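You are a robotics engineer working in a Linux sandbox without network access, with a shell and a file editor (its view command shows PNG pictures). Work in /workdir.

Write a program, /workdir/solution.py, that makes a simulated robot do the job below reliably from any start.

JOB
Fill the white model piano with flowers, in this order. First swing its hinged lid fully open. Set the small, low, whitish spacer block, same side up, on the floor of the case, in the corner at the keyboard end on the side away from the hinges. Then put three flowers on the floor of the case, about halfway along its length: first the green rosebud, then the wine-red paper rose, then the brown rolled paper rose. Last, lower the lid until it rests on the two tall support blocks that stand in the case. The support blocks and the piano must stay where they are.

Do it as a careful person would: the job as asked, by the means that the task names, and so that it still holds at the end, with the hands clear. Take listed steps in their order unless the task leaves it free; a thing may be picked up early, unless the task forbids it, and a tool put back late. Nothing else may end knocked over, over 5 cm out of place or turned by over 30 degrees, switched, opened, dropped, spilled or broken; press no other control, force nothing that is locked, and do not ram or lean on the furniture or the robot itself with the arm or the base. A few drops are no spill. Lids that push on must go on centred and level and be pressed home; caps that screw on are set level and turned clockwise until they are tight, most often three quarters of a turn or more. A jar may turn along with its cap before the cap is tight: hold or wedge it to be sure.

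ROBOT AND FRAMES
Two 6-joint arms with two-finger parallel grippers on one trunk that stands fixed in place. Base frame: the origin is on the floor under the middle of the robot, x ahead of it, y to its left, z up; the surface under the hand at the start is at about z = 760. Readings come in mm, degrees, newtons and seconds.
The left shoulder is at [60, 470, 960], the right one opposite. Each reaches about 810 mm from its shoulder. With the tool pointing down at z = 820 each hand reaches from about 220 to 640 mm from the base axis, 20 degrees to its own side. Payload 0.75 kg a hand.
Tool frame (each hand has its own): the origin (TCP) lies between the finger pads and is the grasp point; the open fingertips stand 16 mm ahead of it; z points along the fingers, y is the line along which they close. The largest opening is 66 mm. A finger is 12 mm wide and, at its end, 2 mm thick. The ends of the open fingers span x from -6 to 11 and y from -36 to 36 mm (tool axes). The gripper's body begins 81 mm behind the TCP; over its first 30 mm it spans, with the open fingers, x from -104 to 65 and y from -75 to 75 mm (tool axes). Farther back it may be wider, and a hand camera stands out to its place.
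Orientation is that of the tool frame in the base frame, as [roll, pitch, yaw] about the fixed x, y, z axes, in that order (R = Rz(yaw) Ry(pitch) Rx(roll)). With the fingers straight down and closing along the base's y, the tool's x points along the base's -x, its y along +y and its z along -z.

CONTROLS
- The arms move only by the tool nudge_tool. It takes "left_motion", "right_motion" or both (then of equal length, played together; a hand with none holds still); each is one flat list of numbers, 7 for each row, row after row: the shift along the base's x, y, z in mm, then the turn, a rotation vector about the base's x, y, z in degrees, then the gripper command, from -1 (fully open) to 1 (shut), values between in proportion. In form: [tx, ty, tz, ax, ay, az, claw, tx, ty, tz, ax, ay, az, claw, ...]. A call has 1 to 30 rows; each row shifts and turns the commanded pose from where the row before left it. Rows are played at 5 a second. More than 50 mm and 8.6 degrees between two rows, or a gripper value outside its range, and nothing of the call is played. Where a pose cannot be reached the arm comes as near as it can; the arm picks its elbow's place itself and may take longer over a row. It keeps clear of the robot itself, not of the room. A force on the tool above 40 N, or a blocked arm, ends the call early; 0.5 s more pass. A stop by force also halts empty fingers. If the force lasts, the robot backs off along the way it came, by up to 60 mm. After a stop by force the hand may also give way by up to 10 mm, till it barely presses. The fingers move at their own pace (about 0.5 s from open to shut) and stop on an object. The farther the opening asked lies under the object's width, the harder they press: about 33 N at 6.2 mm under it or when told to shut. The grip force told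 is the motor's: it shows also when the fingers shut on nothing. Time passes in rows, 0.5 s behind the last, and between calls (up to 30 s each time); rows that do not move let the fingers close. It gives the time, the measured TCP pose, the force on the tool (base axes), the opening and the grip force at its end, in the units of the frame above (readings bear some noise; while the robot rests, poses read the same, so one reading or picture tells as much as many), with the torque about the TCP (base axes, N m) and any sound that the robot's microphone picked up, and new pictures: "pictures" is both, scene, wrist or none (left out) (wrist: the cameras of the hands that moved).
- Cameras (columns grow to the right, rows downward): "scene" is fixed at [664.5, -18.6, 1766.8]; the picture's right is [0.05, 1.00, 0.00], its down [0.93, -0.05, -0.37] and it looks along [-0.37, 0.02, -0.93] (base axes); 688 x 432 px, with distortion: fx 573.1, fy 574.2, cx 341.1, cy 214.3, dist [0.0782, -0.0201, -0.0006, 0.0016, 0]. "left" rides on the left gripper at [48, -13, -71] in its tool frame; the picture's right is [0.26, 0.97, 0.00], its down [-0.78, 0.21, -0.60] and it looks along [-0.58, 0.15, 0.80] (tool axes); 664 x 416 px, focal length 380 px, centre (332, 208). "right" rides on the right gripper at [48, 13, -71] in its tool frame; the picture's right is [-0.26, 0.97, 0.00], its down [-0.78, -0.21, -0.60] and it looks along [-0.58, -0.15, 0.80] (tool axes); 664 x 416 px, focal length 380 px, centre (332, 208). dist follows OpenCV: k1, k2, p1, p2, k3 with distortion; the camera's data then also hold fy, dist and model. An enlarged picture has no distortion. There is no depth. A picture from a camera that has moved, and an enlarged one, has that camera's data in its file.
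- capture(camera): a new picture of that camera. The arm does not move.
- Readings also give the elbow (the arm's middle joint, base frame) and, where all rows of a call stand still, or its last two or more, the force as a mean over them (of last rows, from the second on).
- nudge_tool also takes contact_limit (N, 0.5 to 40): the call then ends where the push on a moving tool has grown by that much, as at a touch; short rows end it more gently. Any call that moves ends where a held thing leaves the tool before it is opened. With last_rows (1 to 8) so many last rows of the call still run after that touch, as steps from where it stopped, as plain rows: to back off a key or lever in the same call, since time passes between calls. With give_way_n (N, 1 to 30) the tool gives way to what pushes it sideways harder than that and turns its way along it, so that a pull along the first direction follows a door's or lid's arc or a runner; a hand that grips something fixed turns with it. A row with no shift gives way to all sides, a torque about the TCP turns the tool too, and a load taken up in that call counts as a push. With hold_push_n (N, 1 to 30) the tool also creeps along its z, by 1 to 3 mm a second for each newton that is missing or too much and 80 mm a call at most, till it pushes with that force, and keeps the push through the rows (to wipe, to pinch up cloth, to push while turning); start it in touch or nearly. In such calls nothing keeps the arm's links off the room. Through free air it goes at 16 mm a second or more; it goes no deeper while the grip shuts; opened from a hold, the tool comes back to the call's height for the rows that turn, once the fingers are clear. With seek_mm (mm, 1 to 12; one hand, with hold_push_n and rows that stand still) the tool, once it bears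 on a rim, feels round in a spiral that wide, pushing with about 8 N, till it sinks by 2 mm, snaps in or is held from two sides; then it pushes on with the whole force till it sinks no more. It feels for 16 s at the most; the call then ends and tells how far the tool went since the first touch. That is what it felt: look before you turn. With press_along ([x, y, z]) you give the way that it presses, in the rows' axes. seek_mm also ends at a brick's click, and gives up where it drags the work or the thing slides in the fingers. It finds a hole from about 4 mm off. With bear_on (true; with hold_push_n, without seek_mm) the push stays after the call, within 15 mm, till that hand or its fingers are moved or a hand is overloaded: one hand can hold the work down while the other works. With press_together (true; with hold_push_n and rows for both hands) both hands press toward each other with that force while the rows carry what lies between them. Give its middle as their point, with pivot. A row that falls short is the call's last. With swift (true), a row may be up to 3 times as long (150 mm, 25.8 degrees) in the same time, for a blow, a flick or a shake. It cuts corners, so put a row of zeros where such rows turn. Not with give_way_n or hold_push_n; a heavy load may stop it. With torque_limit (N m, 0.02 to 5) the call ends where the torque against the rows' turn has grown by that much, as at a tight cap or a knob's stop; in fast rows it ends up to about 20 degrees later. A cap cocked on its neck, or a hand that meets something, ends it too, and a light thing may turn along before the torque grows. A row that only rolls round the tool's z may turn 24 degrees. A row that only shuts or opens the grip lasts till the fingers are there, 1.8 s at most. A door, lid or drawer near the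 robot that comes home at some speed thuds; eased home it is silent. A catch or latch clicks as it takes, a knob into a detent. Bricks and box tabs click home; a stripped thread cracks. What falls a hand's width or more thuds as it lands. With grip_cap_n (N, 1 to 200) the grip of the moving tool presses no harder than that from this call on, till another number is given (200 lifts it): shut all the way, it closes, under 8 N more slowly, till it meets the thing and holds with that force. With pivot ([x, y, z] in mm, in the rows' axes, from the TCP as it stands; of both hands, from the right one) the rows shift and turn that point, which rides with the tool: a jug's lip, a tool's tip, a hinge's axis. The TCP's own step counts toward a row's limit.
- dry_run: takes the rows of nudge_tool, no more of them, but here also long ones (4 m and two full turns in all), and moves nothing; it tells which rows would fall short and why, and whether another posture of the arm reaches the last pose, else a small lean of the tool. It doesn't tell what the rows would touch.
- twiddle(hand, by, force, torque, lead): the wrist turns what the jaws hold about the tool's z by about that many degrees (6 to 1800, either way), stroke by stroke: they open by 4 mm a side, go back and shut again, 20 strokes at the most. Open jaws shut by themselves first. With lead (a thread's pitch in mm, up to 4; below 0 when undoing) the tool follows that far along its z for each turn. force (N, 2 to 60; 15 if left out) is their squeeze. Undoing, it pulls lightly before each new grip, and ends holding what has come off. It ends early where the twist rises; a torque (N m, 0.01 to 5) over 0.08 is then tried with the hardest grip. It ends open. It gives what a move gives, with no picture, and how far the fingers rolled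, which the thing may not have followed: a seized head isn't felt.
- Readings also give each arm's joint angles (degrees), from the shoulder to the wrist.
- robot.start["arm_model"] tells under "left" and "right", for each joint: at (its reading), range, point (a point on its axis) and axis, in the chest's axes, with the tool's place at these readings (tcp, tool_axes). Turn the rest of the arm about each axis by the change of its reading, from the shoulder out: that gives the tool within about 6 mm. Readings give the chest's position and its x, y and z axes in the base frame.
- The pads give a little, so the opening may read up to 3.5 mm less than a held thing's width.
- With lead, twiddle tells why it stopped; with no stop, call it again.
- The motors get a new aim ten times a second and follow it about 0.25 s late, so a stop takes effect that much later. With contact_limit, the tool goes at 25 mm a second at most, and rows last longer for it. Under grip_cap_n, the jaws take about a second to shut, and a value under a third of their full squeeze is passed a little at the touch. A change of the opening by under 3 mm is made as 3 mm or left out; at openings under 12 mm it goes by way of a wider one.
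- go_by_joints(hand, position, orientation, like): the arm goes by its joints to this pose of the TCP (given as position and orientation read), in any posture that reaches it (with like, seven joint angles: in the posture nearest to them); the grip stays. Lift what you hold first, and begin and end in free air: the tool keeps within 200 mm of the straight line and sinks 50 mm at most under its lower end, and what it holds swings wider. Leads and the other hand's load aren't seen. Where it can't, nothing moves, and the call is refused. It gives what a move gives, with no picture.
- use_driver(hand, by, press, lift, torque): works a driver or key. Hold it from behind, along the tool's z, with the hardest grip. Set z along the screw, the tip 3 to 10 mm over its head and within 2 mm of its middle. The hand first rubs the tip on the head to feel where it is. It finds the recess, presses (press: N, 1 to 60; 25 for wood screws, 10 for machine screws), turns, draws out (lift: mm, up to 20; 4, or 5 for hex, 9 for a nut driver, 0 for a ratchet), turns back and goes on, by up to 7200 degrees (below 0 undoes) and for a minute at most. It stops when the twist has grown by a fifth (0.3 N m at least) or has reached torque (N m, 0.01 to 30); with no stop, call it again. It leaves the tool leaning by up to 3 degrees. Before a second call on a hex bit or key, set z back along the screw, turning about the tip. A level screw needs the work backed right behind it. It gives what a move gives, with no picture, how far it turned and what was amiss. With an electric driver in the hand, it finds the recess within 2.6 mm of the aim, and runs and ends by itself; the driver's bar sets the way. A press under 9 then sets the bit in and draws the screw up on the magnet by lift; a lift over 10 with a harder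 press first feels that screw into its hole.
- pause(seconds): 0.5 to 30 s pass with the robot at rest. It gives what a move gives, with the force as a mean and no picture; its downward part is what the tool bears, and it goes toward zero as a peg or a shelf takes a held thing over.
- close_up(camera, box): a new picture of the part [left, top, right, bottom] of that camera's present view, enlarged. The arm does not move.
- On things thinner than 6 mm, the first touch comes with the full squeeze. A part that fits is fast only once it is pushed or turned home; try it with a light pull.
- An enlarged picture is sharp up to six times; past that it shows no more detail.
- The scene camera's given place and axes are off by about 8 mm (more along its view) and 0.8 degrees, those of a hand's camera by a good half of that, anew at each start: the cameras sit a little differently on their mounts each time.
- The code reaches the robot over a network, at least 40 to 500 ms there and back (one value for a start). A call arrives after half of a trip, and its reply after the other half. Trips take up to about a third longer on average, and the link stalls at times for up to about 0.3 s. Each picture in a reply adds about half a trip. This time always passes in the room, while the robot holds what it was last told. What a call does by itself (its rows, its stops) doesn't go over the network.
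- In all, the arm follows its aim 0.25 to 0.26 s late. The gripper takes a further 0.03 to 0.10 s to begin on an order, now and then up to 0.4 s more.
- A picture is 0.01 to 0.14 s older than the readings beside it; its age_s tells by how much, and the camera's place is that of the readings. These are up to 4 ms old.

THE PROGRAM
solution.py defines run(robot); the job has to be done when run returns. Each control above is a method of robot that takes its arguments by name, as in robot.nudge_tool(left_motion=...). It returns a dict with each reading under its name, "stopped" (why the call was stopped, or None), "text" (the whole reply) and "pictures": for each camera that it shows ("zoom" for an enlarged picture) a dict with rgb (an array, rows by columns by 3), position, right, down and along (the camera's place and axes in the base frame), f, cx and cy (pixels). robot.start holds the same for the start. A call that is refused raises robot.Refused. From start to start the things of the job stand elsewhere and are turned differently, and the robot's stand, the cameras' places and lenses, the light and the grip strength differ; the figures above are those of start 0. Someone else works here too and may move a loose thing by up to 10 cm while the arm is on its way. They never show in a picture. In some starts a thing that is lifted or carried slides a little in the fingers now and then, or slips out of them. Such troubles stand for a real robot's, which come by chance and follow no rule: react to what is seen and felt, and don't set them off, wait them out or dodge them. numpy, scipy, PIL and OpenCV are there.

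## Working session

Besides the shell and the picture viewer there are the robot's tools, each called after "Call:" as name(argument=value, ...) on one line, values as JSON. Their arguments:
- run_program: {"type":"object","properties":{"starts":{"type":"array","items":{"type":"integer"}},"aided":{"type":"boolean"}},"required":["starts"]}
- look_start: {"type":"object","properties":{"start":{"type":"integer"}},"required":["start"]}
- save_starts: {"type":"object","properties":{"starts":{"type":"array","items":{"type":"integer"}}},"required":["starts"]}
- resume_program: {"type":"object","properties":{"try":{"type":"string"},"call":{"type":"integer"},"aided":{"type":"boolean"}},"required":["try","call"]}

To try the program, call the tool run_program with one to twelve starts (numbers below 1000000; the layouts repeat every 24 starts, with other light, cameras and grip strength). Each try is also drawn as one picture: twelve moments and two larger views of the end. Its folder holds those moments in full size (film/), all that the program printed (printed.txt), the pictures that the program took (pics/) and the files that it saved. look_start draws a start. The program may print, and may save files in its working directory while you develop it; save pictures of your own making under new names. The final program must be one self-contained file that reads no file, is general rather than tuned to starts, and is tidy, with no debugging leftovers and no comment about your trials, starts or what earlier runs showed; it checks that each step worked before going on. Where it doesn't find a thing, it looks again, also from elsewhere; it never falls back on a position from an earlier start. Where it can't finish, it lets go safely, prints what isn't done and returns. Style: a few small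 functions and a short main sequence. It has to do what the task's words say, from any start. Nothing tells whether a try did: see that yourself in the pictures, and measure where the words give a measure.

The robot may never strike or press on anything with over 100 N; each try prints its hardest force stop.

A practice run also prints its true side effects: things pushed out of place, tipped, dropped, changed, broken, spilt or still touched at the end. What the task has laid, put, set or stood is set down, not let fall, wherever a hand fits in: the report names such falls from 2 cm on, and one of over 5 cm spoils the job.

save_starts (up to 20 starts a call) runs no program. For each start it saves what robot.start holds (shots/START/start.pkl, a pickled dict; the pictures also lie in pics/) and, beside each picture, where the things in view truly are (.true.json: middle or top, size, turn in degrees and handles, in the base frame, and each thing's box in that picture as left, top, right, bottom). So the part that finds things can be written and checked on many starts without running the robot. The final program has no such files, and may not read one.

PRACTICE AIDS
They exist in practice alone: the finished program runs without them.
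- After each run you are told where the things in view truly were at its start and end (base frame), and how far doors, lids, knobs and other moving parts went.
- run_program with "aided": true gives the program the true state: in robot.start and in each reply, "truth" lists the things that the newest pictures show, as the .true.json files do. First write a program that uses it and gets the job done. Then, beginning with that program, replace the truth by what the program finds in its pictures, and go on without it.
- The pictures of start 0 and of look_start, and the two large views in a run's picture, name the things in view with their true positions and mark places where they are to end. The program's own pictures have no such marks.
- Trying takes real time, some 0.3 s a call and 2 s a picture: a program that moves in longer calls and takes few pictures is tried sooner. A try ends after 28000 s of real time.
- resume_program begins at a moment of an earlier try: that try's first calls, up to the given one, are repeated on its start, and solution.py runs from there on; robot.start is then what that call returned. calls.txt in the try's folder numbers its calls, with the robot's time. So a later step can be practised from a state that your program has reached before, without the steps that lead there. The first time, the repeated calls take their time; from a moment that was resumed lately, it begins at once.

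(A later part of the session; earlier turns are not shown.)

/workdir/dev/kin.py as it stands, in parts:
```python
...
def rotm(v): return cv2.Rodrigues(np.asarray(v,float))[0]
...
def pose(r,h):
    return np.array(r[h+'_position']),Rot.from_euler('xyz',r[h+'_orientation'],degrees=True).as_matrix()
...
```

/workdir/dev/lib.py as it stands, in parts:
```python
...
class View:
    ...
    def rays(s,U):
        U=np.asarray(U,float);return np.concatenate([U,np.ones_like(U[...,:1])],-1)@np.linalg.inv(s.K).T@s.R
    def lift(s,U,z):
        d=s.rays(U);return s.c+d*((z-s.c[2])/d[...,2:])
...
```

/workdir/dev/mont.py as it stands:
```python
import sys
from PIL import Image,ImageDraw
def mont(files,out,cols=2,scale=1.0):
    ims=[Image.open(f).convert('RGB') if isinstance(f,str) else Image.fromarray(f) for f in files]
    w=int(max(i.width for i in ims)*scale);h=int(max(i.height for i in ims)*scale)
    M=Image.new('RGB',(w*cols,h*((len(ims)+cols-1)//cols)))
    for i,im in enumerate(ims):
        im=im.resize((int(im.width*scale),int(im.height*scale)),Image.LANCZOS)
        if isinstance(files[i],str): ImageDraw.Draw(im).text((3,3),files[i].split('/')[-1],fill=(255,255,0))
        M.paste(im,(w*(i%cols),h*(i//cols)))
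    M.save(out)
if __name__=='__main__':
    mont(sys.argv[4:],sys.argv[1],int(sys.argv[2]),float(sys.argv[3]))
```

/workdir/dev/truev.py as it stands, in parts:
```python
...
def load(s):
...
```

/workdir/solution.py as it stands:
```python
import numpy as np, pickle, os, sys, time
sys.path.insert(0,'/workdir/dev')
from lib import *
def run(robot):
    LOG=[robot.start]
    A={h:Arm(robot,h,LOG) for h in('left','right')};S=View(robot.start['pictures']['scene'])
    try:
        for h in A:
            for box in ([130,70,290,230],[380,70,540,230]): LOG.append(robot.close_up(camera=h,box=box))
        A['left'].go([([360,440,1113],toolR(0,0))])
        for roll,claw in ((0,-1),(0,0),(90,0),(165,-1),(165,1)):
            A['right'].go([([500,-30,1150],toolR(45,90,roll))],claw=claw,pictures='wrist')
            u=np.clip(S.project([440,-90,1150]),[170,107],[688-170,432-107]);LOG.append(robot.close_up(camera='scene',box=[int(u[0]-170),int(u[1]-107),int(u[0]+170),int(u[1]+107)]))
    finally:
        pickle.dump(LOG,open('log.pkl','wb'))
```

View /workdir/view/a.png

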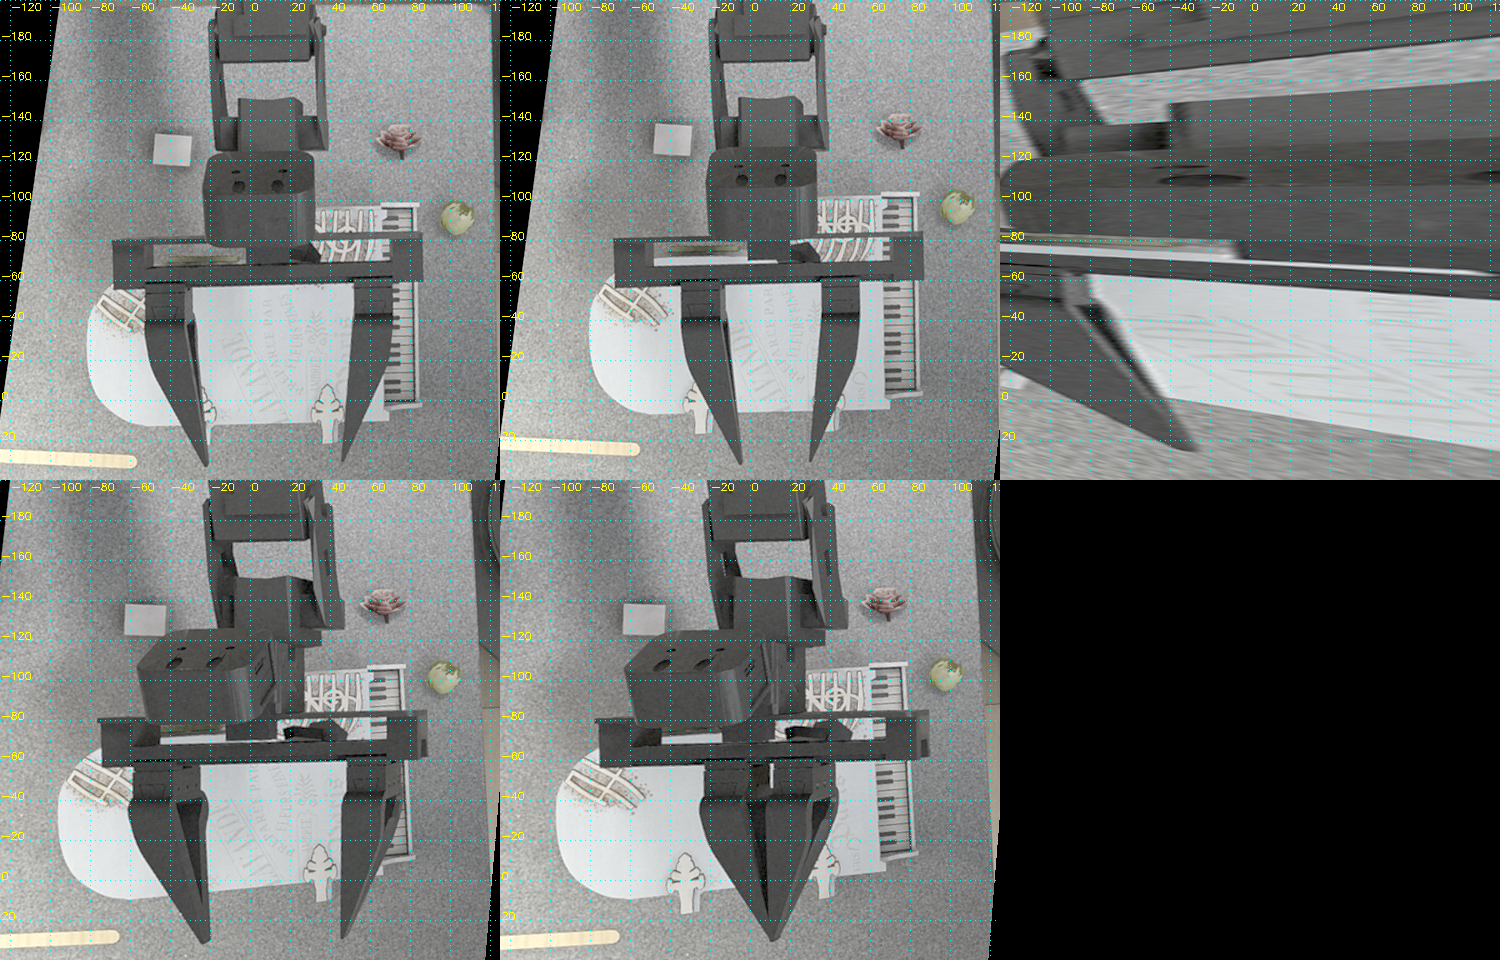

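View /workdir/view/b.png

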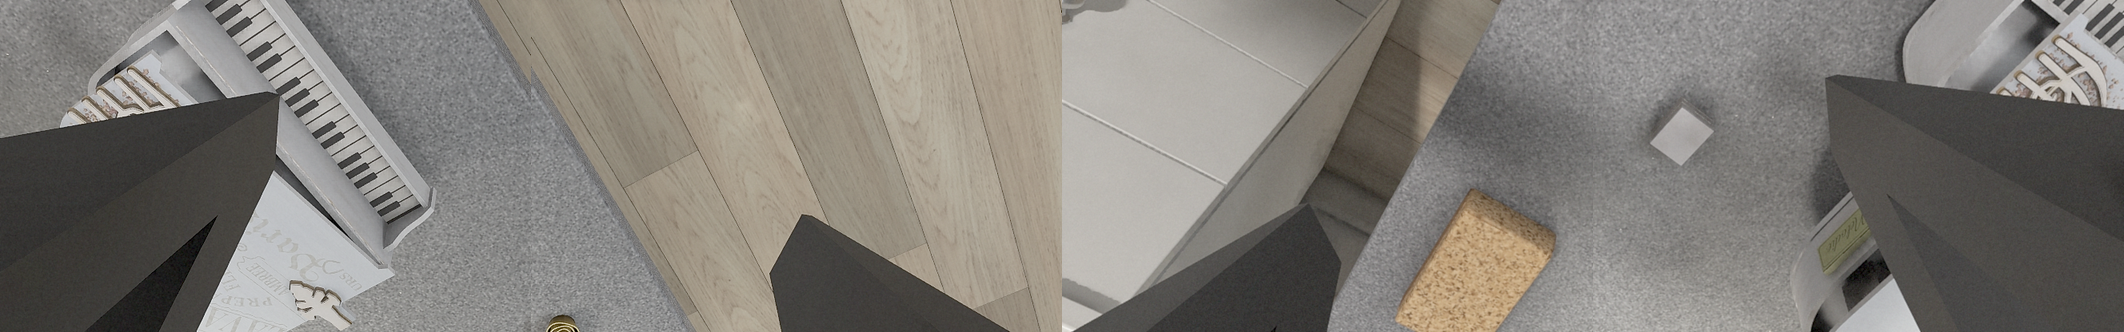

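```bash
cd /workdir; python3 - <<'E'
import pickle
L=pickle.load(open('runs/007_start21/log.pkl','rb'))
for i in range(6,len(L),2):
    r=L[i];print(r['time'],r['right_joint angles'],r['miss'].round(1),r['stopped'],r['right_orientation'],r['right_position'],[l for l in r['text'].split('\n') if not l.startswith(('left_','right_','chest','time'))])
E
```

```text
10.1 [45.4, 14.1, 0.0, 92.8, -173.4, 13.0, 176.3] [ 0.4 -0.8  1.3  6.6 -3.4 -3.7] None [146.3, 85.3, -169.9] [497.3, -34.3, 1135.6] ['right hand out of reach, approached as far as the arm can: row 20 (row 20: joint 4, 6 at its end (1 is at the shoulder); short by 7.0 mm and 3.0 degrees)', "right joints allow a turn about the tool's z of: [0.0, -350.0]"]
11.7 [45.4, 15.2, 0.0, 91.7, -173.5, 14.8, 175.7] [ 0.4  0.3  0.2  6.5 -1.6 -4.3] None [137.3, 87.1, -179.0] [501.5, -30.9, 1138.9] ['right hand out of reach, approached as far as the arm can: row 1 (row 1: joint 4, 6 at its end (1 is at the shoulder); short by 6.0 mm and 3.0 degrees)', "right joints allow a turn about the tool's z of: [0.0, -350.0]"]
12.8 [45.4, 15.2, 0.0, 91.5, -173.5, 14.8, 175.7] [  0.4   0.3  -0.    6.7  -1.6 -94.4] None [133.6, 87.3, 177.3] [501.9, -30.7, 1141.0] ['right hand out of reach, approached as far as the arm can: row 1 (row 1: joint 4, 6 at its end (1 is at the shoulder); short by 2.0 mm and 5.0 degrees)', "right joints allow a turn about the tool's z of: [0.0, -350.0]"]
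16.2 [47.0, 15.2, 0.0, 90.4, -158.3, 13.9, 175.8] [   2.     0.3   -1.1   21.7   -2.6 -169.2] None [99.0, 73.0, 140.5] [498.3, -25.5, 1144.1] ["right joints allow a turn about the tool's z of: [0.0, -350.0]"]
19.3 [47.1, 15.2, 0.0, 89.7, -155.4, 13.2, 175.2] [   2.1    0.3   -1.8   24.6   -3.3 -169.8] None [98.8, 70.8, 139.9] [499.3, -25.6, 1146.2] ["right joints allow a turn about the tool's z of: [0.0, -350.0]"]
```

```bash
cd /workdir
cat > dev/t7.py <<'E'
from truev import *
np.set_printoptions(suppress=True,linewidth=200,precision=1)
M={(0,'right'):[4.3,3.83,-5.93,.05,-.07,.04],(0,'left'):[.42,-2.69,1.37,-.35,.31,-.01],(3,'right'):[-1.82,-.19,4.15,-.3,.18,.01],(3,'left'):[-7.27,1.95,4.66,.19,.03,.01]}
for (s,h),m in M.items():
    L=pickle.load(open(f'runs/005_start{s}/log.pkl','rb'));pics=[r['pictures'][h] for r in L if h in r['pictures']]
    g=np.median([cv2.cvtColor(p['rgb'],cv2.COLOR_RGB2GRAY) for p in pics],0).astype(np.float32)
    v=View(pics[0]);p,R=pose(L[0],h);v.c=R.T@(v.c-p)+m[:3];v.R=v.R@R@rotm(np.radians(m[3:])).T
    print(s,h,v.c-m[:3],np.percentile(g,[5,15,25,40,60]))
    G=cv2.resize(g,None,fx=4,fy=4,interpolation=cv2.INTER_CUBIC)
    cs=sorted(cv2.findContours((G<62).astype(np.uint8),cv2.RETR_EXTERNAL,cv2.CHAIN_APPROX_NONE)[0],key=cv2.contourArea)[-2:]
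    for c in cs:
        U=(cv2.approxPolyDP(c,5,True)[:,0]+.5)/4-.5;sg=1 if U[:,0].mean()>332 else -1
        d=v.rays(U);n=np.array([0,sg,.114]);t=(33+.114*16-n@v.c)/(d@n);P=v.c+d*t[:,None]
        print('  ',sg,[(tuple(u.round().astype(int).tolist()),tuple(q[[0,2]].round(1).tolist())) for u,q in zip(U,P) if (s==0 and h=='right') or q[2]>0])
S=View(L0:=pickle.load(open('shots/0/start.pkl','rb'))['pictures']['scene'])
print(S.lift([[340,160]],850),S.lift([[340,160]],835))
E
python3 dev/t7.py
```

```text
0 right [ 48.   12.7 -71.7] [ 19.   27.   35.  103.  111.5]
   -1 [((202, 170), (7.8, 14.9)), ((192, 174), (9.8, 9.9)), ((0, 285), (24.7, -41.0)), ((0, 309), (22.3, -43.3)), ((17, 308), (20.6, -41.8)), ((0, 310), (22.2, -43.5)), ((0, 383), (15.1, -50.2)), ((59, 363), (9.2, -43.9)), ((150, 267), (4.6, -18.9)), ((92, 375), (2.3, -42.3)), ((75, 415), (0.9, -48.3)), ((174, 415), (-22.5, -38.0)), ((217, 199), (-2.4, 14.7))]
   1 [((438, 111), (8.4, 15.1)), ((441, 145), (-1.6, 15.2)), ((573, 415), (-25.9, -45.8)), ((663, 415), (-0.1, -57.4)), ((663, 316), (13.0, -53.4)), ((622, 276), (13.0, -47.7)), ((663, 278), (17.4, -52.1)), ((663, 141), (30.6, -48.1)), ((444, 109), (10.9, 9.8))]
0 left [ 47.6 -13.3 -71.2] [ 17.  27.  37. 111. 123.]
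   1 [((471, 175), (7.2, 14.5)), ((454, 206), (-2.7, 14.3)), ((478, 177), (8.5, 11.7))]
   -1 [((209, 113), (8.4, 12.1)), ((201, 112), (10.6, 7.4)), ((207, 150), (-1.5, 12.8))]
3 right [ 48.   13.  -71.3] [ 21.   28.5  39.  112.  122. ]
   -1 [((199, 155), (8.9, 20.3)), ((186, 160), (10.9, 14.5)), ((215, 187), (-1.1, 19.9))]
   1 [((457, 91), (9.9, 17.5)), ((459, 129), (-0.0, 18.3)), ((462, 89), (11.3, 14.5))]
3 left [ 48.7 -11.9 -70.8] [ 21.  30.  41. 127. 141.]
   1 [((472, 143), (9.5, 16.3)), ((455, 175), (0.1, 16.3)), ((498, 153), (12.6, 6.2))]
   -1 [((194, 71), (9.2, 17.7)), ((188, 69), (10.5, 14.6)), ((193, 112), (-0.8, 18.2))]
[[190.9   4.3 850. ]] [[183.2   4.6 835. ]]
```

```bash
cd /workdir
mkdir -p src; cat > src/10_base.py <<'E'
"""Fill the model piano with flowers.

All places are in the piano's frame, in mm: the origin lies on the table under
the piano's middle, x points away from the hinges, y from the keyboard to the
tail and z up. The scene camera finds that frame from the lid's outline and maps
the table's grain. Each hand finds its true pose from that grain and learns from
it how its readings err. A hand's pose is that of the point between its fingertips.
"""
from collections import namedtuple

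import cv2
import numpy as np
from scipy.optimize import least_squares
from scipy.spatial.transform import Rotation

# The piano's shape. The lid's outline is given as (distance from the hinge, y).
HINGE = np.array([-78.3, 0.0, 97.0])
FLOOR, RIM = 75.0, 97.0
LID_SHUT, LID_OPEN, LID_WIDTH = 12.0, 96.0, 152.6
LID = np.array([
    (0, -88.3), (152.6, -88.3), (152.6, -48), (151.5, -42), (148, -35.5), (142, -30),
    (133, -24), (124, -17), (118, -10), (115, -4), (114, 3), (114, 60), (113, 72),
    (110, 84), (105, 95), (98, 104), (90, 111), (80, 115), (68, 117.5), (53, 118.3),
    (40, 117), (28, 113.5), (17, 107), (8, 98), (2.5, 88), (0.3, 78)])
SUPPORTS = [(2.3, -58.7, 93.0), (2.3, 62.2, 93.0)]
SUPPORT_HALF = (14.0, 11.7, 18.0)

# The robot's build.
TABLE_IN_BASE = 760.0
UPPER_ARM, FOREARM, KINK = 305.85, 300.0, np.radians(11.23)
TIP_FROM_TCP = np.array([3.3, 0.0, 16.0])
TIP_FROM_WRIST = TIP_FROM_TCP + [0, 0, 199.7]
WIDEST = 66.0
JOINT_LOW = np.radians([-60, -40, 36, -110, 14, -168])
JOINT_HIGH = np.radians([110, 66, 150, 110, 120, 168])
JOINT_SLACK = np.radians([0.15, 1.15, 0.45, 0.1, 0.15, 0.1])

# The map of the table.
CELL, MAP_CORNER, MAP_SIZE = 0.6, np.array([-450.0, -200.0]), (1280, 900)
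UP = np.array([0.0, 0.0, 1.0])


class Trouble(Exception):
    """A step did not work."""


# ---------------------------------------------------------------- geometry

def turn(vector):
    return cv2.Rodrigues(np.asarray(vector, float))[0]


def turn_vector(matrix):
    return Rotation.from_matrix(matrix).as_rotvec()


def about_y(angle):
    return turn([0, angle, 0])


def about_z(angle):
    return turn([0, 0, angle])


def hand_axes(yaw, lean=0.0, bank=0.0):
    """Fingers down, the camera on the side of yaw; lean tips the fingers away
    from the camera's side and bank tips them along their closing line (degrees)."""
    upright = Rotation.from_euler("ZYX", [yaw, lean, bank], degrees=True)
    return upright.as_matrix() @ np.diag([1.0, -1.0, -1.0])


def lid_axes(angle):
    """Columns: outward along the lid, along the hinge, out of the lid's top."""
    return about_y(-np.radians(angle))


def along_outline(polygon, step):
    """Points along an anticlockwise polygon, and their outward normals."""
    points, normals = [], []
    for a, b in zip(polygon, np.roll(polygon, -1, 0)):
        length = np.linalg.norm(b - a)
        count = max(1, round(length / step))
        points += [a + (b - a) * (i + 0.5) / count for i in range(count)]
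        normals += [np.array([b[1] - a[1], a[0] - b[0]]) / length] * count
    return np.array(points), np.array(normals)


def at_height(points, z):
    points = np.asarray(points, float)[..., :2]
    return np.concatenate([points, np.full_like(points[..., :1], z)], -1)


def lid_edge(angle, step):
    points, normals = along_outline(LID, step)
    axes = lid_axes(angle)
    return HINGE + at_height(points, 3) @ axes.T, at_height(normals, 0) @ axes.T


# ---------------------------------------------------------------- pictures

class View:
    """A picture with its camera's place and axes (rows: right, down, along)."""

    def __init__(self, picture, place=None, axes=None):
        self.lens = np.array([[picture["f"], 0, picture["cx"] - 0.5],
                              [0, picture.get("fy", picture["f"]), picture["cy"] - 0.5],
                              [0, 0, 1]])
        self.rgb = np.ascontiguousarray(picture["rgb"], np.uint8)
        if picture.get("dist") is not None:
            self.rgb = cv2.undistort(self.rgb, self.lens, np.array(picture["dist"], float))
        self.size = np.array(self.rgb.shape[1::-1])
        told = np.array([picture["right"], picture["down"], picture["along"]])
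        self.place = np.array(picture["position"] if place is None else place, float)
        self.axes = Rotation.from_matrix(told).as_matrix() if axes is None else axes

    def project(self, points):
        q = (np.asarray(points, float) - self.place) @ (self.lens @ self.axes).T
        return q[..., :2] / np.maximum(q[..., 2:], 1e-3)

    def shows(self, points):
        pixels = self.project(points)
        return ((pixels > 1) & (pixels < self.size - 2)).all(-1)

    def locate(self, pixels, z):
        """Where the rays through these pixels reach the height z."""
        rays = at_height(pixels, 1) @ np.linalg.inv(self.lens).T @ self.axes
        return self.place + rays * (z - self.place[2]) / rays[..., 2:]

    def colours(self, points):
        """The picture's colours at a two-dimensional array of points."""
        pixels = np.clip(self.project(points), -9, 9999).astype(np.float32)
        return cv2.remap(self.rgb, pixels, None, cv2.INTER_CUBIC, borderMode=cv2.BORDER_REPLICATE)

    def from_above(self, corner, size, z, cell=CELL):
        """The picture laid onto the level z (columns x, rows y), and where it is valid."""
        grid = at_height(corner + cell * np.indices(size).T, z)
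        return self.colours(grid), self.shows(grid)


def blur(image, sigma):
    return cv2.GaussianBlur(image, (0, 0), sigma)


def lightness(rgb):
    return np.log(cv2.cvtColor(rgb, cv2.COLOR_RGB2GRAY).astype(np.float32) + 8)


def grain(rgb):
    """The fine pattern of a surface, freed of light and shade."""
    light = lightness(rgb)
    fine = blur(light, 1.2) - blur(light, 4)
    return fine / np.sqrt(blur(fine * fine, 5) + 1e-5)


def edge_offsets(view, points, normals, reach):
    """How far along each normal the picture falls most steeply from light to dark."""
    steps = np.arange(-reach - 1, reach + 1.01, 0.25)
    light = lightness(view.colours(points[:, None] + normals[:, None] * steps[:, None]))
    fall = -np.gradient(cv2.GaussianBlur(light, (13, 1), 2), axis=1)[:, 4:-4]
    return steps[4:-4][fall.argmax(1)]


# ---------------------------------------------------------------- piano and table

def search_piano(view):
    """The piano's rough place and turn in the base frame, from the lid's outline."""
    corner, size, cell = np.array([100.0, -600.0]), (400, 480), 2.5
    level = TABLE_IN_BASE + RIM + 16
    rgb, valid = view.from_above(corner, size, level, cell)
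    slope = np.dstack(np.gradient(blur(lightness(rgb), 1.5))[::-1])
    slope *= valid[..., None] / (np.linalg.norm(slope, axis=2, keepdims=True) + 0.03)
    points, normals = lid_edge(LID_SHUT, 4)
    slant = view.axes[2, :2] / view.axes[2, 2]
    best = (-np.inf,)
    for yaw in np.radians(np.arange(0, 360, 3)):
        p, n = points @ about_z(yaw).T, normals @ about_z(yaw).T
        spots = p[:, :2] - (p[:, 2:] + TABLE_IN_BASE - level) * slant
        columns, rows = (np.round(spots / cell).astype(int) + 64).T
        pattern = np.zeros((129, 129, 2), np.float32)
        pattern[rows, columns] = -n[:, :2]
        _, score, _, spot = cv2.minMaxLoc(cv2.matchTemplate(slope, pattern, cv2.TM_CCORR))
        if score > best[0]:
            best = score, at_height(corner + cell * (np.array(spot) + 64), TABLE_IN_BASE), yaw
    return best[1], about_z(best[2])


def align_to_lid(view):
    """Shift and turn the view's camera till the shut lid's outline fits its picture.
    Returns the share of the outline that fits."""
    points, normals = lid_edge(LID_SHUT, 2)
    for reach in (10, 5, 2.5, 1.5):
        shown = view.shows(points + reach * normals)
        p, n = points[shown], normals[shown]
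        if len(p) < 100:
            return 0.0
        rays = p + n * edge_offsets(view, p, n, reach)[:, None] - view.place

        def misfit(x):
            place = about_z(x[3]) @ view.place + x[:3]
            hits = place + rays @ about_z(x[3]).T * (p[:, 2:] - place[2]) / rays[:, 2:]
            return ((hits - p) * n).sum(1)

        fit = least_squares(misfit, np.zeros(4), loss="cauchy", f_scale=reach / 4,
                            x_scale=[1, 1, 10, 0.01])
        view.place = about_z(fit.x[3]) @ view.place + fit.x[:3]
        view.axes = view.axes @ about_z(fit.x[3]).T
    return float((np.abs(fit.fun) < 0.6).mean())


def camera_from(points, pixels, view):
    """The camera place and axes, near the view's, that show the points at these pixels."""
    _, spin, shift = cv2.solvePnP(points, pixels, view.lens, None,
                                  turn_vector(view.axes).reshape(3, 1),
                                  (-view.axes @ view.place).reshape(3, 1), True)
    return (-turn(spin).T @ shift).ravel(), turn(spin)


def summit(before, top, after):
    return 0.5 * (before - after) / min(before - 2 * top + after, -1e-6)


class TableMap:
    """The table's grain as the scene camera sees it."""

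    def __init__(self, views):
        self.grain = np.zeros(MAP_SIZE[::-1], np.float32)
        for view in views:
            rgb, valid = view.from_above(MAP_CORNER, MAP_SIZE, 0)
            self.grain[valid] = grain(rgb)[valid]

    def matches(self, view, reach, step, least, half=16):
        """Points of the table and the view's pixels that show them."""
        rgb, valid = view.from_above(MAP_CORNER, MAP_SIZE, 0)
        seen, rim, pairs = grain(rgb), half + reach, []
        valid = cv2.erode((valid & (self.grain != 0)).astype(np.uint8), np.ones((2 * half,) * 2))
        below = (view.place[:2] - MAP_CORNER) / CELL
        for y in range(rim, MAP_SIZE[1] - rim, step):
            for x in range(rim, MAP_SIZE[0] - rim, step):
                if not valid[y, x] or CELL * np.hypot(*(below - (x, y))) > 2 * view.place[2]:
                    continue
                fit = cv2.matchTemplate(self.grain[y - rim:y + rim, x - rim:x + rim],
                                        seen[y - half:y + half, x - half:x + half],
                                        cv2.TM_CCOEFF_NORMED)
                _, top, _, (i, j) = cv2.minMaxLoc(fit)
                if top > least and 0 < min(i, j) and max(i, j) < 2 * reach:
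                    pairs.append([(x + i - reach + summit(*fit[j, i - 1:i + 2]),
                                   y + j - reach + summit(*fit[j - 1:j + 2, i])), (x, y)])
        pairs = at_height(MAP_CORNER + CELL * np.reshape(pairs, (-1, 2, 2)), 0)
        return pairs[:, 0], view.project(pairs[:, 1])

    def register(self, view, twists=(0,)):
        """Give the view its true camera pose. Returns the matches, or None if it can't."""
        place, axes = view.place, view.axes
        step = int(np.clip(place[2] / 8, 12, 30))
        for twist in twists:
            view.place, view.axes = place, axes @ about_z(np.radians(twist))
            for reach, least, slack in ((70, 0.4, 1.5), (8, 0.55, 0.6), (3, 0.65, 0.4)):
                points, pixels = self.matches(view, reach, step, least)
                if len(points) < 12:
                    break
                _, agree = cv2.findHomography(view.locate(pixels, 0)[:, :2], points[:, :2],
                                              cv2.RANSAC, slack)
                if agree is None or agree.sum() < (10 if reach > 3 else 20):
                    break
                points, pixels = points[agree.ravel() > 0], pixels[agree.ravel() > 0]
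                view.place, view.axes = camera_from(points, pixels, view)
                if np.linalg.norm(view.place - place) > 80:
                    break
            else:
                return points, pixels
        view.place, view.axes = place, axes
        return None


class Scene:
    """The fixed camera, placed in the piano's frame."""

    def __init__(self, robot):
        self.robot = robot
        for _ in range(3):
            self.whole = View(robot.capture(camera="scene")["pictures"]["scene"])
            told_place, told_axes = self.whole.place, self.whole.axes
            origin, axes = search_piano(self.whole)
            self.whole.place, self.whole.axes = (told_place - origin) @ axes, told_axes @ axes
            self.lid_view = self.look_at((-10, 10, RIM + 16))
            if self.align() > 0.55:
                break
        else:
            raise Trouble("the piano was not found")
        self.base_axes = self.whole.axes.T @ told_axes
        self.base_place = self.whole.place - self.base_axes @ told_place
        self.base_place[2] = -TABLE_IN_BASE
        self.tiles = list(self.survey())
        self.table = TableMap(self.tiles)

    def align(self):
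        share = align_to_lid(self.lid_view)
        self.whole.place, self.whole.axes = self.lid_view.place, self.lid_view.axes
        return share

    def look_at(self, point, cell=CELL):
        """A close-up round the point, with pixels of about this size."""
        whole = self.whole
        depth = (point - whole.place) @ whole.axes[2]
        size = np.round(whole.size / np.clip(depth / whole.lens[0, 0] / cell, 1, 6))
        corner = np.clip(np.round(whole.project(point) - size / 2), 0, whole.size - size)
        reply = self.robot.close_up(camera="scene", box=[int(v) for v in (*corner, *(corner + size))])
        return View(reply["pictures"]["zoom"], whole.place, whole.axes)

    def survey(self):
        """Close-ups of the table all round the piano."""
        for x in (170, 0, -170, -320):
            for y in (-70, 110):
                yield self.look_at((x, y, 0))

    def level(self, hand_views):
        """Take out the camera's tilt: only a level map agrees with the hands' pictures."""
        place = self.whole.place
        found = [(view, self.table.register(view, (0, -4, 4, -8, 8))) for view in hand_views]

        def misfit(tilt):
            errors = [0.1 * tilt]
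            for view, (points, pixels) in (pair for pair in found if pair[1]):
                rays = (points - place) @ turn(np.radians([*tilt, 0])).T
                points = place - rays * place[2] / rays[:, 2:]
                view.place, view.axes = camera_from(points, pixels, view)
                errors.append((view.project(points) - pixels).ravel())
            return np.concatenate(errors)

        level = misfit(np.zeros(2))
        slopes = np.column_stack([misfit(step) - level for step in np.eye(2)])
        tilt = np.linalg.lstsq(slopes, -level, rcond=None)[0]
        self.lid_view.axes = self.whole.axes @ turn(np.radians([*tilt, 0])).T
        self.lid_view.place = place - self.lid_view.locate(self.whole.project(HINGE), RIM) + HINGE
        self.align()
        for tile in self.tiles:
            tile.place, tile.axes = self.whole.place, self.whole.axes
        self.table = TableMap(self.tiles)


E
cat > src/30_arm.py <<'E'
# ---------------------------------------------------------------- arms

def forward(q):
    """The hand's pose, seen from the shoulder, at these joint angles."""
    forearm = about_z(q[0]) @ about_y(q[1] + q[2])
    wrist = UPPER_ARM * about_z(q[0]) @ about_y(q[1] + KINK)[:, 2] + FOREARM * forearm[:, 2]
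    axes = forearm @ about_z(q[3]) @ about_y(q[4]) @ about_z(q[5])
    return wrist + axes @ TIP_FROM_WRIST, axes


def inverse(place, axes):
    """The joint angles for a pose seen from the shoulder; a straight arm if it is too far."""
    wrist = place - axes @ TIP_FROM_WRIST
    bend = np.arccos(np.clip((wrist @ wrist - UPPER_ARM ** 2 - FOREARM ** 2)
                             / (2 * UPPER_ARM * FOREARM), -1, 1))
    waist = np.arctan2(wrist[1], wrist[0])
    upper = (np.arctan2(np.hypot(*wrist[:2]), wrist[2])
             - np.arctan2(FOREARM * np.sin(bend), UPPER_ARM + FOREARM * np.cos(bend)))
    rest = (about_z(waist) @ about_y(upper + bend)).T @ axes
    return np.array([waist, upper - KINK, bend + KINK, np.arctan2(rest[1, 2], rest[0, 2]),
                     np.arccos(np.clip(rest[2, 2], -1, 1)), np.arctan2(rest[2, 1], -rest[2, 0])])


def sag(q):
    """How far the arm's weight pulls its joints past their command."""
    forearm = FOREARM * np.sin(q[1] + q[2])
    reach = UPPER_ARM * np.sin(q[1] + KINK) + forearm
    return np.radians([0, 2.7 * reach, 1.5 * forearm, 0, 0, 0]) / 1000


def fingertip_pixels(views):
    """The inner corners of the open fingertips: the fingers alone are dark in every view."""
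    grey = np.max([cv2.cvtColor(view.rgb, cv2.COLOR_RGB2GRAY) for view in views], axis=0)
    grey = cv2.resize(blur(grey, 0.7), None, fx=4, fy=4, interpolation=cv2.INTER_CUBIC)
    dark = (grey < 0.55 * np.median(grey[:len(grey) // 3])).astype(np.uint8)
    outlines = cv2.findContours(dark, cv2.RETR_EXTERNAL, cv2.CHAIN_APPROX_NONE)[0]
    fingers = sorted((o[:, 0] for o in sorted(outlines, key=cv2.contourArea)[-2:]),
                     key=lambda o: o[:, 0].mean())
    corners = [o[np.argmax(o @ (inward, -1))] for o, inward in zip(fingers, (0.8, -0.8))]
    return (np.array(corners) + 0.5) / 4 - 0.5


class Arm:
    """One arm, with a model of how its true pose differs from its readings."""

    # Spread of: joint offsets, the shoulder's shift and turn, the camera's shift and turn.
    DOUBT = np.r_[[0.05] * 6, [12] * 3, [0.008] * 3, [1.0] * 3, [0.008] * 3]

    def __init__(self, robot, side):
        self.robot, self.side = robot, side
        self.signs = np.array([1, 1, 1, 1, 1, 1] if side == "right" else [-1, 1, 1, -1, 1, -1])
        self.shoulder = np.add(robot.start["chest position"],
                               robot.start["arm_model"][side]["point"][1])
        self.axes = np.eye(3)
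        self.errors, self.sightings, self.table = np.zeros(len(self.DOUBT)), [], None
        self.opening = WIDEST
        self.read(robot.start)
        camera, (place, axes) = View(robot.start["pictures"][side]), self.pose()
        self.mount, self.mount_axes = (camera.place - place) @ axes, camera.axes @ axes
        self.first_joints = self.joints
        self.rest = inverse(np.array([300, -0.06 * self.shoulder[1], 140]), hand_axes(180))

    def read(self, reply):
        self.joints = np.radians(np.delete(reply[self.side + "_joint angles"], 2)) * self.signs
        self.width = reply[self.side + "_width"]

    def enter(self, scene):
        """From now on, work in the piano's frame."""
        self.shoulder = scene.base_place + scene.base_axes @ self.shoulder
        self.axes, self.scene = scene.base_axes, scene

    def pose(self, joints=None, errors=None):
        e = self.errors if errors is None else errors
        place, axes = forward((self.joints if joints is None else joints) + e[:6])
        base = self.axes @ turn(e[9:12])
        return self.shoulder + e[6:9] + base @ place, base @ axes

    def solve(self, place, axes):
        """The joint readings that give this pose, or None if it is out of reach."""
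        e = self.errors
        base = self.axes @ turn(e[9:12])
        joints = inverse((place - self.shoulder - e[6:9]) @ base, base.T @ axes) - e[:6]
        return joints if ((JOINT_LOW < joints) & (joints < JOINT_HIGH)).all() else None

    def camera(self, joints, errors):
        place, axes = self.pose(joints, errors)
        return (place + axes @ (self.mount + errors[12:15]),
                self.mount_axes @ (axes @ turn(errors[15:18])).T)

    def first_view(self):
        return View(self.robot.start["pictures"][self.side],
                    *self.camera(self.first_joints, self.errors))

    def learn(self, view, joints):
        """Find the view's true pose on the table's map and refit the arm's errors."""
        if not self.scene.table.register(view, (0,) if self.sightings else (0, -4, 4, -8, 8)):
            return False
        self.sightings.append((joints, view.place, view.axes))

        def misfit(errors):
            parts = [errors / self.DOUBT]
            for age, (q, true_place, true_axes) in enumerate(self.sightings[:-25:-1]):
                place, axes = self.camera(q, errors)
                skew = axes.T @ true_axes
                twist = (skew - skew.T)[(2, 0, 1), (1, 2, 0)] / 2
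                parts.append(np.r_[place - true_place, 300 * twist] * (2.5 if age == 0 else 1.2))
            return np.concatenate(parts)

        self.errors = least_squares(misfit, self.errors, x_scale=self.DOUBT, loss="soft_l1",
                                    f_scale=3, max_nfev=15).x
        return True

    def look(self):
        """A picture from the hand's camera, with its true pose."""
        reply = self.robot.nudge_tool(**{self.side + "_motion": [0] * 6 + [self.claw()]},
                                      pictures="wrist")
        self.read(reply)
        view = View(reply["pictures"][self.side], *self.camera(self.joints, self.errors))
        self.learn(view, self.joints)
        return view

    def find_mount(self, views):
        """Measure where the camera sits from where it shows the open fingertips."""
        rays = at_height(fingertip_pixels(views), 1) @ np.linalg.inv(views[0].lens).T @ self.mount_axes
        across = [np.eye(3) - np.outer(ray, ray) / (ray @ ray) for ray in rays]
        corners = [(5, -self.width / 2, 0), (5, self.width / 2, 0)]
        mount, misfit = np.linalg.lstsq(np.vstack(across), np.concatenate(
            [a @ corner for a, corner in zip(across, corners)]), rcond=None)[:2]
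        if misfit.sum() > 2 or np.linalg.norm(mount - self.mount) > 25:
            return False
        self.mount = mount
        return True

    def claw(self):
        return float(1 - 2 * np.clip(self.opening, 0, WIDEST) / WIDEST)

    def send(self, rows, **options):
        for first in range(0, len(rows), 30):
            motion = [float(v) for row in rows[first:first + 30] for v in (*row, self.claw())]
            reply = self.robot.nudge_tool(**{self.side + "_motion": motion}, **options)
            self.read(reply)
            if reply["stopped"]:
                raise Trouble(f"the {self.side} arm was stopped: {reply['stopped']}")

    def grip(self, opening, **options):
        self.opening = opening
        self.send(np.zeros((2, 6)), **options)

    def follow(self, path):
        """Go through these joint readings. The command runs ahead of each moving joint
        by its friction, and comes back at the end so that the arm does not creep on."""
        path = [self.joints, *path]
        aims = [b + JOINT_SLACK * np.clip((b - a) / 0.002, -1, 1) for a, b in zip(path, path[1:])]
        poses = [forward(q - sag(q)) for q in [path[0], *aims, *aims[-1:] * 3, path[-1]]]
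        rows = []
        for (p0, axes0), (p1, axes1) in zip(poses, poses[1:]):
            row = np.r_[p1 - p0 - (axes1 - axes0) @ TIP_FROM_TCP,
                        np.degrees(turn_vector(axes1 @ axes0.T))]
            parts = int(max(np.linalg.norm(row[:3]) / 49, np.linalg.norm(row[3:]) / 8.5)) + 1
            rows += [row / parts] * parts
        self.send(rows)

    def swing(self, start, end):
        """A path on which all joints turn evenly."""
        poses = [forward(q) for q in np.linspace(start, end, 9)]
        rows = max(max(np.linalg.norm(b[0] - a[0]) / 35, np.linalg.norm(turn_vector(b[1] @ a[1].T)) / 0.125)
                   for a, b in zip(poses, poses[1:]))
        return list(np.linspace(start, end, int(8 * rows) + 2)[1:])

    def slide(self, places, axes, step=10.0):
        """Go in straight lines through these places."""
        here, path = self.pose()[0], []
        for place in places:
            count = int(np.linalg.norm(place - here) / step) + 2
            path += [self.solve(p, axes) for p in np.linspace(here, place, count)[1:]]
            here = place
        if any(joints is None for joints in path):
            raise Trouble(f"the {self.side} arm cannot reach its goal")
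        self.follow(path)

    def settle(self, place, axes, within=1.2):
        """Correct the hand's pose till it is at this one."""
        for _ in range(3):
            if np.linalg.norm(self.pose()[0] - place) > within:
                self.slide([place], axes)


E
cat > dev/logger.py <<'E'

# ---- dev logger
import pickle as _pickle, traceback as _tb, builtins as _b, time as _time
np.set_printoptions(suppress=True,linewidth=200,precision=1)
_OUT=open('out.txt','w');_LOG=[];_NOTES=[]
def say(*a): _b.print(f'[{len(_LOG)-1}]',*a,file=_OUT,flush=True)
def keep(tag,obj): _NOTES.append((len(_LOG)-1,tag,dict(obj.__dict__) if isinstance(obj,View) else obj))
class _Rec:
    def __init__(s,r): s._r=r;s.start=r.start;s.Refused=r.Refused;_LOG.append(('start',{},r.start))
    def __getattr__(s,n):
        def f(**k):
            r=getattr(s._r,n)(**k);_LOG.append((n,k,r))
            x=[l for l in r['text'].split('\n') if not l.startswith(('left_','right_','chest','time','left joints','right joints')) and 'times; it has' not in l and l.strip()]
            if x and n!='capture': say('TEXT',x)
            return r
        return f
_learn=Arm.learn
def _l(s,view,j):
    p=s.pose(j)[0];c=view.place.copy();ok=_learn(s,view,j)
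    say('  look',s.side,ok,'cam surprise',view.place-c,'tip',s.pose(j)[0],'moved',s.pose(j)[0]-p,'res',s.camera(j,s.errors)[0]-view.place);keep('wrist',view);return ok
Arm.learn=_l
_look_at=Scene.look_at
def _la(s,*a,**k):
    v=_look_at(s,*a,**k);keep('zoom',v);return v
Scene.look_at=_la
_follow=Arm.follow
def _f(s,path,*a,**k):
    try: _follow(s,path,*a,**k)
    finally: say('  move',s.side,len(path),'to',s.pose(path[-1])[0],'err',s.pose()[0]-s.pose(path[-1])[0],'q',np.degrees(s.joints).round(),'F',_LOG[-1][2].get(s.side+'_ft_force'),'w',s.width)
Arm.follow=_f
def _wrap(fn):
    def run(robot):
        t=_time.time()
        try: fn(_Rec(robot))
        except Exception: say(_tb.format_exc());raise
        finally: say('real',round(_time.time()-t),'cpu',round(_time.process_time()));_pickle.dump((_LOG,_NOTES),open('log.pkl','wb'))
    return run
E
cat > dev/build.py <<'E'
import sys,glob
s=''.join(open(f).read() for f in sorted(glob.glob('/workdir/src/*.py')))
if len(sys.argv)>1: s+=open('/workdir/dev/logger.py').read()+''.join(open(f).read() for f in sys.argv[1:])+'\nrun=_wrap(run)\n'
else: s=s.rstrip()+'\n'
open('/workdir/solution.py','w').write(s);compile(s,'solution.py','exec')
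open('/workdir/dev/sol.py','w').write(''.join(open(f).read() for f in sorted(glob.glob('/workdir/src/*.py'))))
E
cat > dev/x1.py <<'E'
def cage(angle,axes,bias,w=40):
    out,_,top=lid_axes(angle).T
    rel=np.arctan2(-axes[:,2]@top,-axes[:,2]@out)
    push=w/2*np.cos(rel)-max(0,14.6*np.tan(rel-.113));pull=6-w/2*np.cos(rel)+max(0,14.6*np.tan(-rel-.113))
    return HINGE+out*(138-w/2*abs(np.sin(rel)))+top*((push+pull)/2+bias*(push-pull)/2)+[0,-64,0]
def run(robot):
    R,L=Arm(robot,'right'),Arm(robot,'left')
    for a in(R,L): a.follow(a.swing(a.joints,a.rest))
    scene=Scene(robot);say(scene.whole.place,scene.base_place,scene.align())
    for a in(R,L): a.enter(scene)
    scene.level([R.first_view(),L.first_view()]);say(scene.whole.place)
    vs=[R.first_view()];R.learn(vs[0],R.first_joints)
    for p,ax in(([150,60,200],hand_axes(0)),([140,0,170],hand_axes(-90,0,-15))):
        R.follow(R.swing(R.joints,R.solve(np.array(p,float),ax)));vs.append(R.look())
    say(R.mount,R.find_mount(vs),R.mount)
    ax=hand_axes(-90,0,-34);p=cage(12,ax,0);say(ax,p)
    R.opening=40
    R.follow(R.swing(R.joints,R.solve(p-45*ax[:,2],ax)));R.look();R.settle(p-45*ax[:,2],ax)
    R.slide([p],ax);R.look();R.settle(p,ax)
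    a0=12
    for a1 in(30,60,85,92):
        R.slide([cage(a,ax,1) for a in np.linspace(a0,a1,int((a1-a0)/3)+2)[1:]],ax);R.look();scene.look_at((-10,10,120));a0=a1
    R.slide([cage(94,ax,0),cage(94,ax,0)-45*ax[:,2]],ax);R.look();scene.look_at((-10,10,120))
    for p,ax in(([40,0,200],hand_axes(-90,0,-10)),([20,0,160],hand_axes(-160,-20))):
        R.follow(R.swing(R.joints,R.solve(np.array(p,float),ax)));R.look()
    R.slide([np.array([100,0,260.])],ax,30)
    R.follow(R.swing(R.joints,R.rest));scene.look_at((-10,10,100));scene.look_at((0,-40,90),.3);scene.look_at((0,50,90),.3)
    say(np.degrees(R.errors[:6]),R.errors[6:9],np.degrees(R.errors[9:12]),R.errors[12:15],np.degrees(R.errors[15:]))
E
python3 dev/build.py dev/x1.py; cat > dev/t8.py <<'E'
import sys,pickle,json,time
from sol import *
np.set_printoptions(suppress=True,linewidth=200,precision=1)
for s in range(24):
    d=pickle.load(open(f'shots/{s}/start.pkl','rb'));v=View(d['pictures']['scene']);t=time.time();o,A=search_piano(v)
    T=[t for t in json.load(open(f'shots/{s}/pics/000_scene.true.json'))['things'] if t['name']=='model piano'][0]
    print(s,(o-T['centre'])[:2].round(),round(np.degrees(turn_vector(A)[2])),end='; ')
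E
python3 dev/t8.py
```

```text
0 [ 4. -4.] -135; 1 [ 12. -14.] -135; 2 [ 2. -6.] -138; 3 [-8. -7.] -135; 4 [-30. -14.] -135; 5 [-0. -0.] -135; 6 [-10.   8.] -135; 7 [-6.  6.] -135; 8 [10. -4.] -135; 9 [7. 6.] -135; 10 [-18. -10.] -135; 11 [ -0. -20.] -135; 12 [-6.  6.] -135; 13 [-13.  -2.] -135; 14 [-8.  8.] -135; 15 [-0. -2.] -135; 16 [-3. -4.] -135; 17 [-20.  16.] -135; 18 [10. -4.] -135; 19 [-8. 13.] -135; 20 [-8. -4.] -135; 21 [2. 6.] -135; 22 [ -0. -10.] -135; 23 [-3.  3.] -135; 
```

Call:
run_program(starts=[3], aided=true)

```text
start 3: the program ran to its end; ended at 84 s after 50 calls; force stops 0; side effects: none; picture: runs/008_start3/film.png
truly, at the start (base frame, mm): piano lid middle [499.0, -68.0, 873.0], turned to 11.9 degrees (shut 12.0, open 96.0); low spacer block middle [448.0, -224.0, 768.0], turned 167.0 degrees; green rosebud middle [288.0, -83.0, 773.0], turned 94.0 degrees; piano case top [513.0, -57.0, 835.0], turned -135.0 degrees; wine-red paper rose middle [344.0, -129.0, 774.0], turned -21.0 degrees; rolled paper rose middle [551.0, 86.0, 768.0], turned 123.0 degrees; tall support block middle [445.0, -38.0, 853.0], turned -135.0 degrees; tall support block middle [530.0, -124.0, 853.0], turned -135.0 degrees; model piano middle [488.0, -78.0, 808.0], turned -135.0 degrees; sanding block middle [530.0, -361.0, 775.0], turned -45.0 degrees
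truly, at the end (base frame, mm): piano lid middle [499.0, -68.0, 873.0], turned to 11.9 degrees (shut 12.0, open 96.0); low spacer block middle [448.0, -224.0, 768.0], turned 167.0 degrees; green rosebud middle [288.0, -83.0, 773.0], turned 94.0 degrees; piano case top [513.0, -57.0, 835.0], turned -135.0 degrees; wine-red paper rose middle [344.0, -129.0, 774.0], turned -21.0 degrees; rolled paper rose middle [551.0, 86.0, 768.0], turned 123.0 degrees; piece of cream muslin middle [449.0, -721.0, 860.0], its own corners [[473.0, -599.0, 861.0], [329.0, -734.0, 861.0], [422.0, -838.0, 861.0], [566.0, -703.0, 861.0]], 100% lying open; sanding block middle [530.0, -361.0, 775.0], turned -45.0 degrees; sponge middle [647.0, -484.0, 776.0]
truly, parts that move: piano lid turns from 12 (shut) to 96 (open) degrees: 11.9 at the start, 11.9 to 11.9 on the way, 11.9 at the end
```

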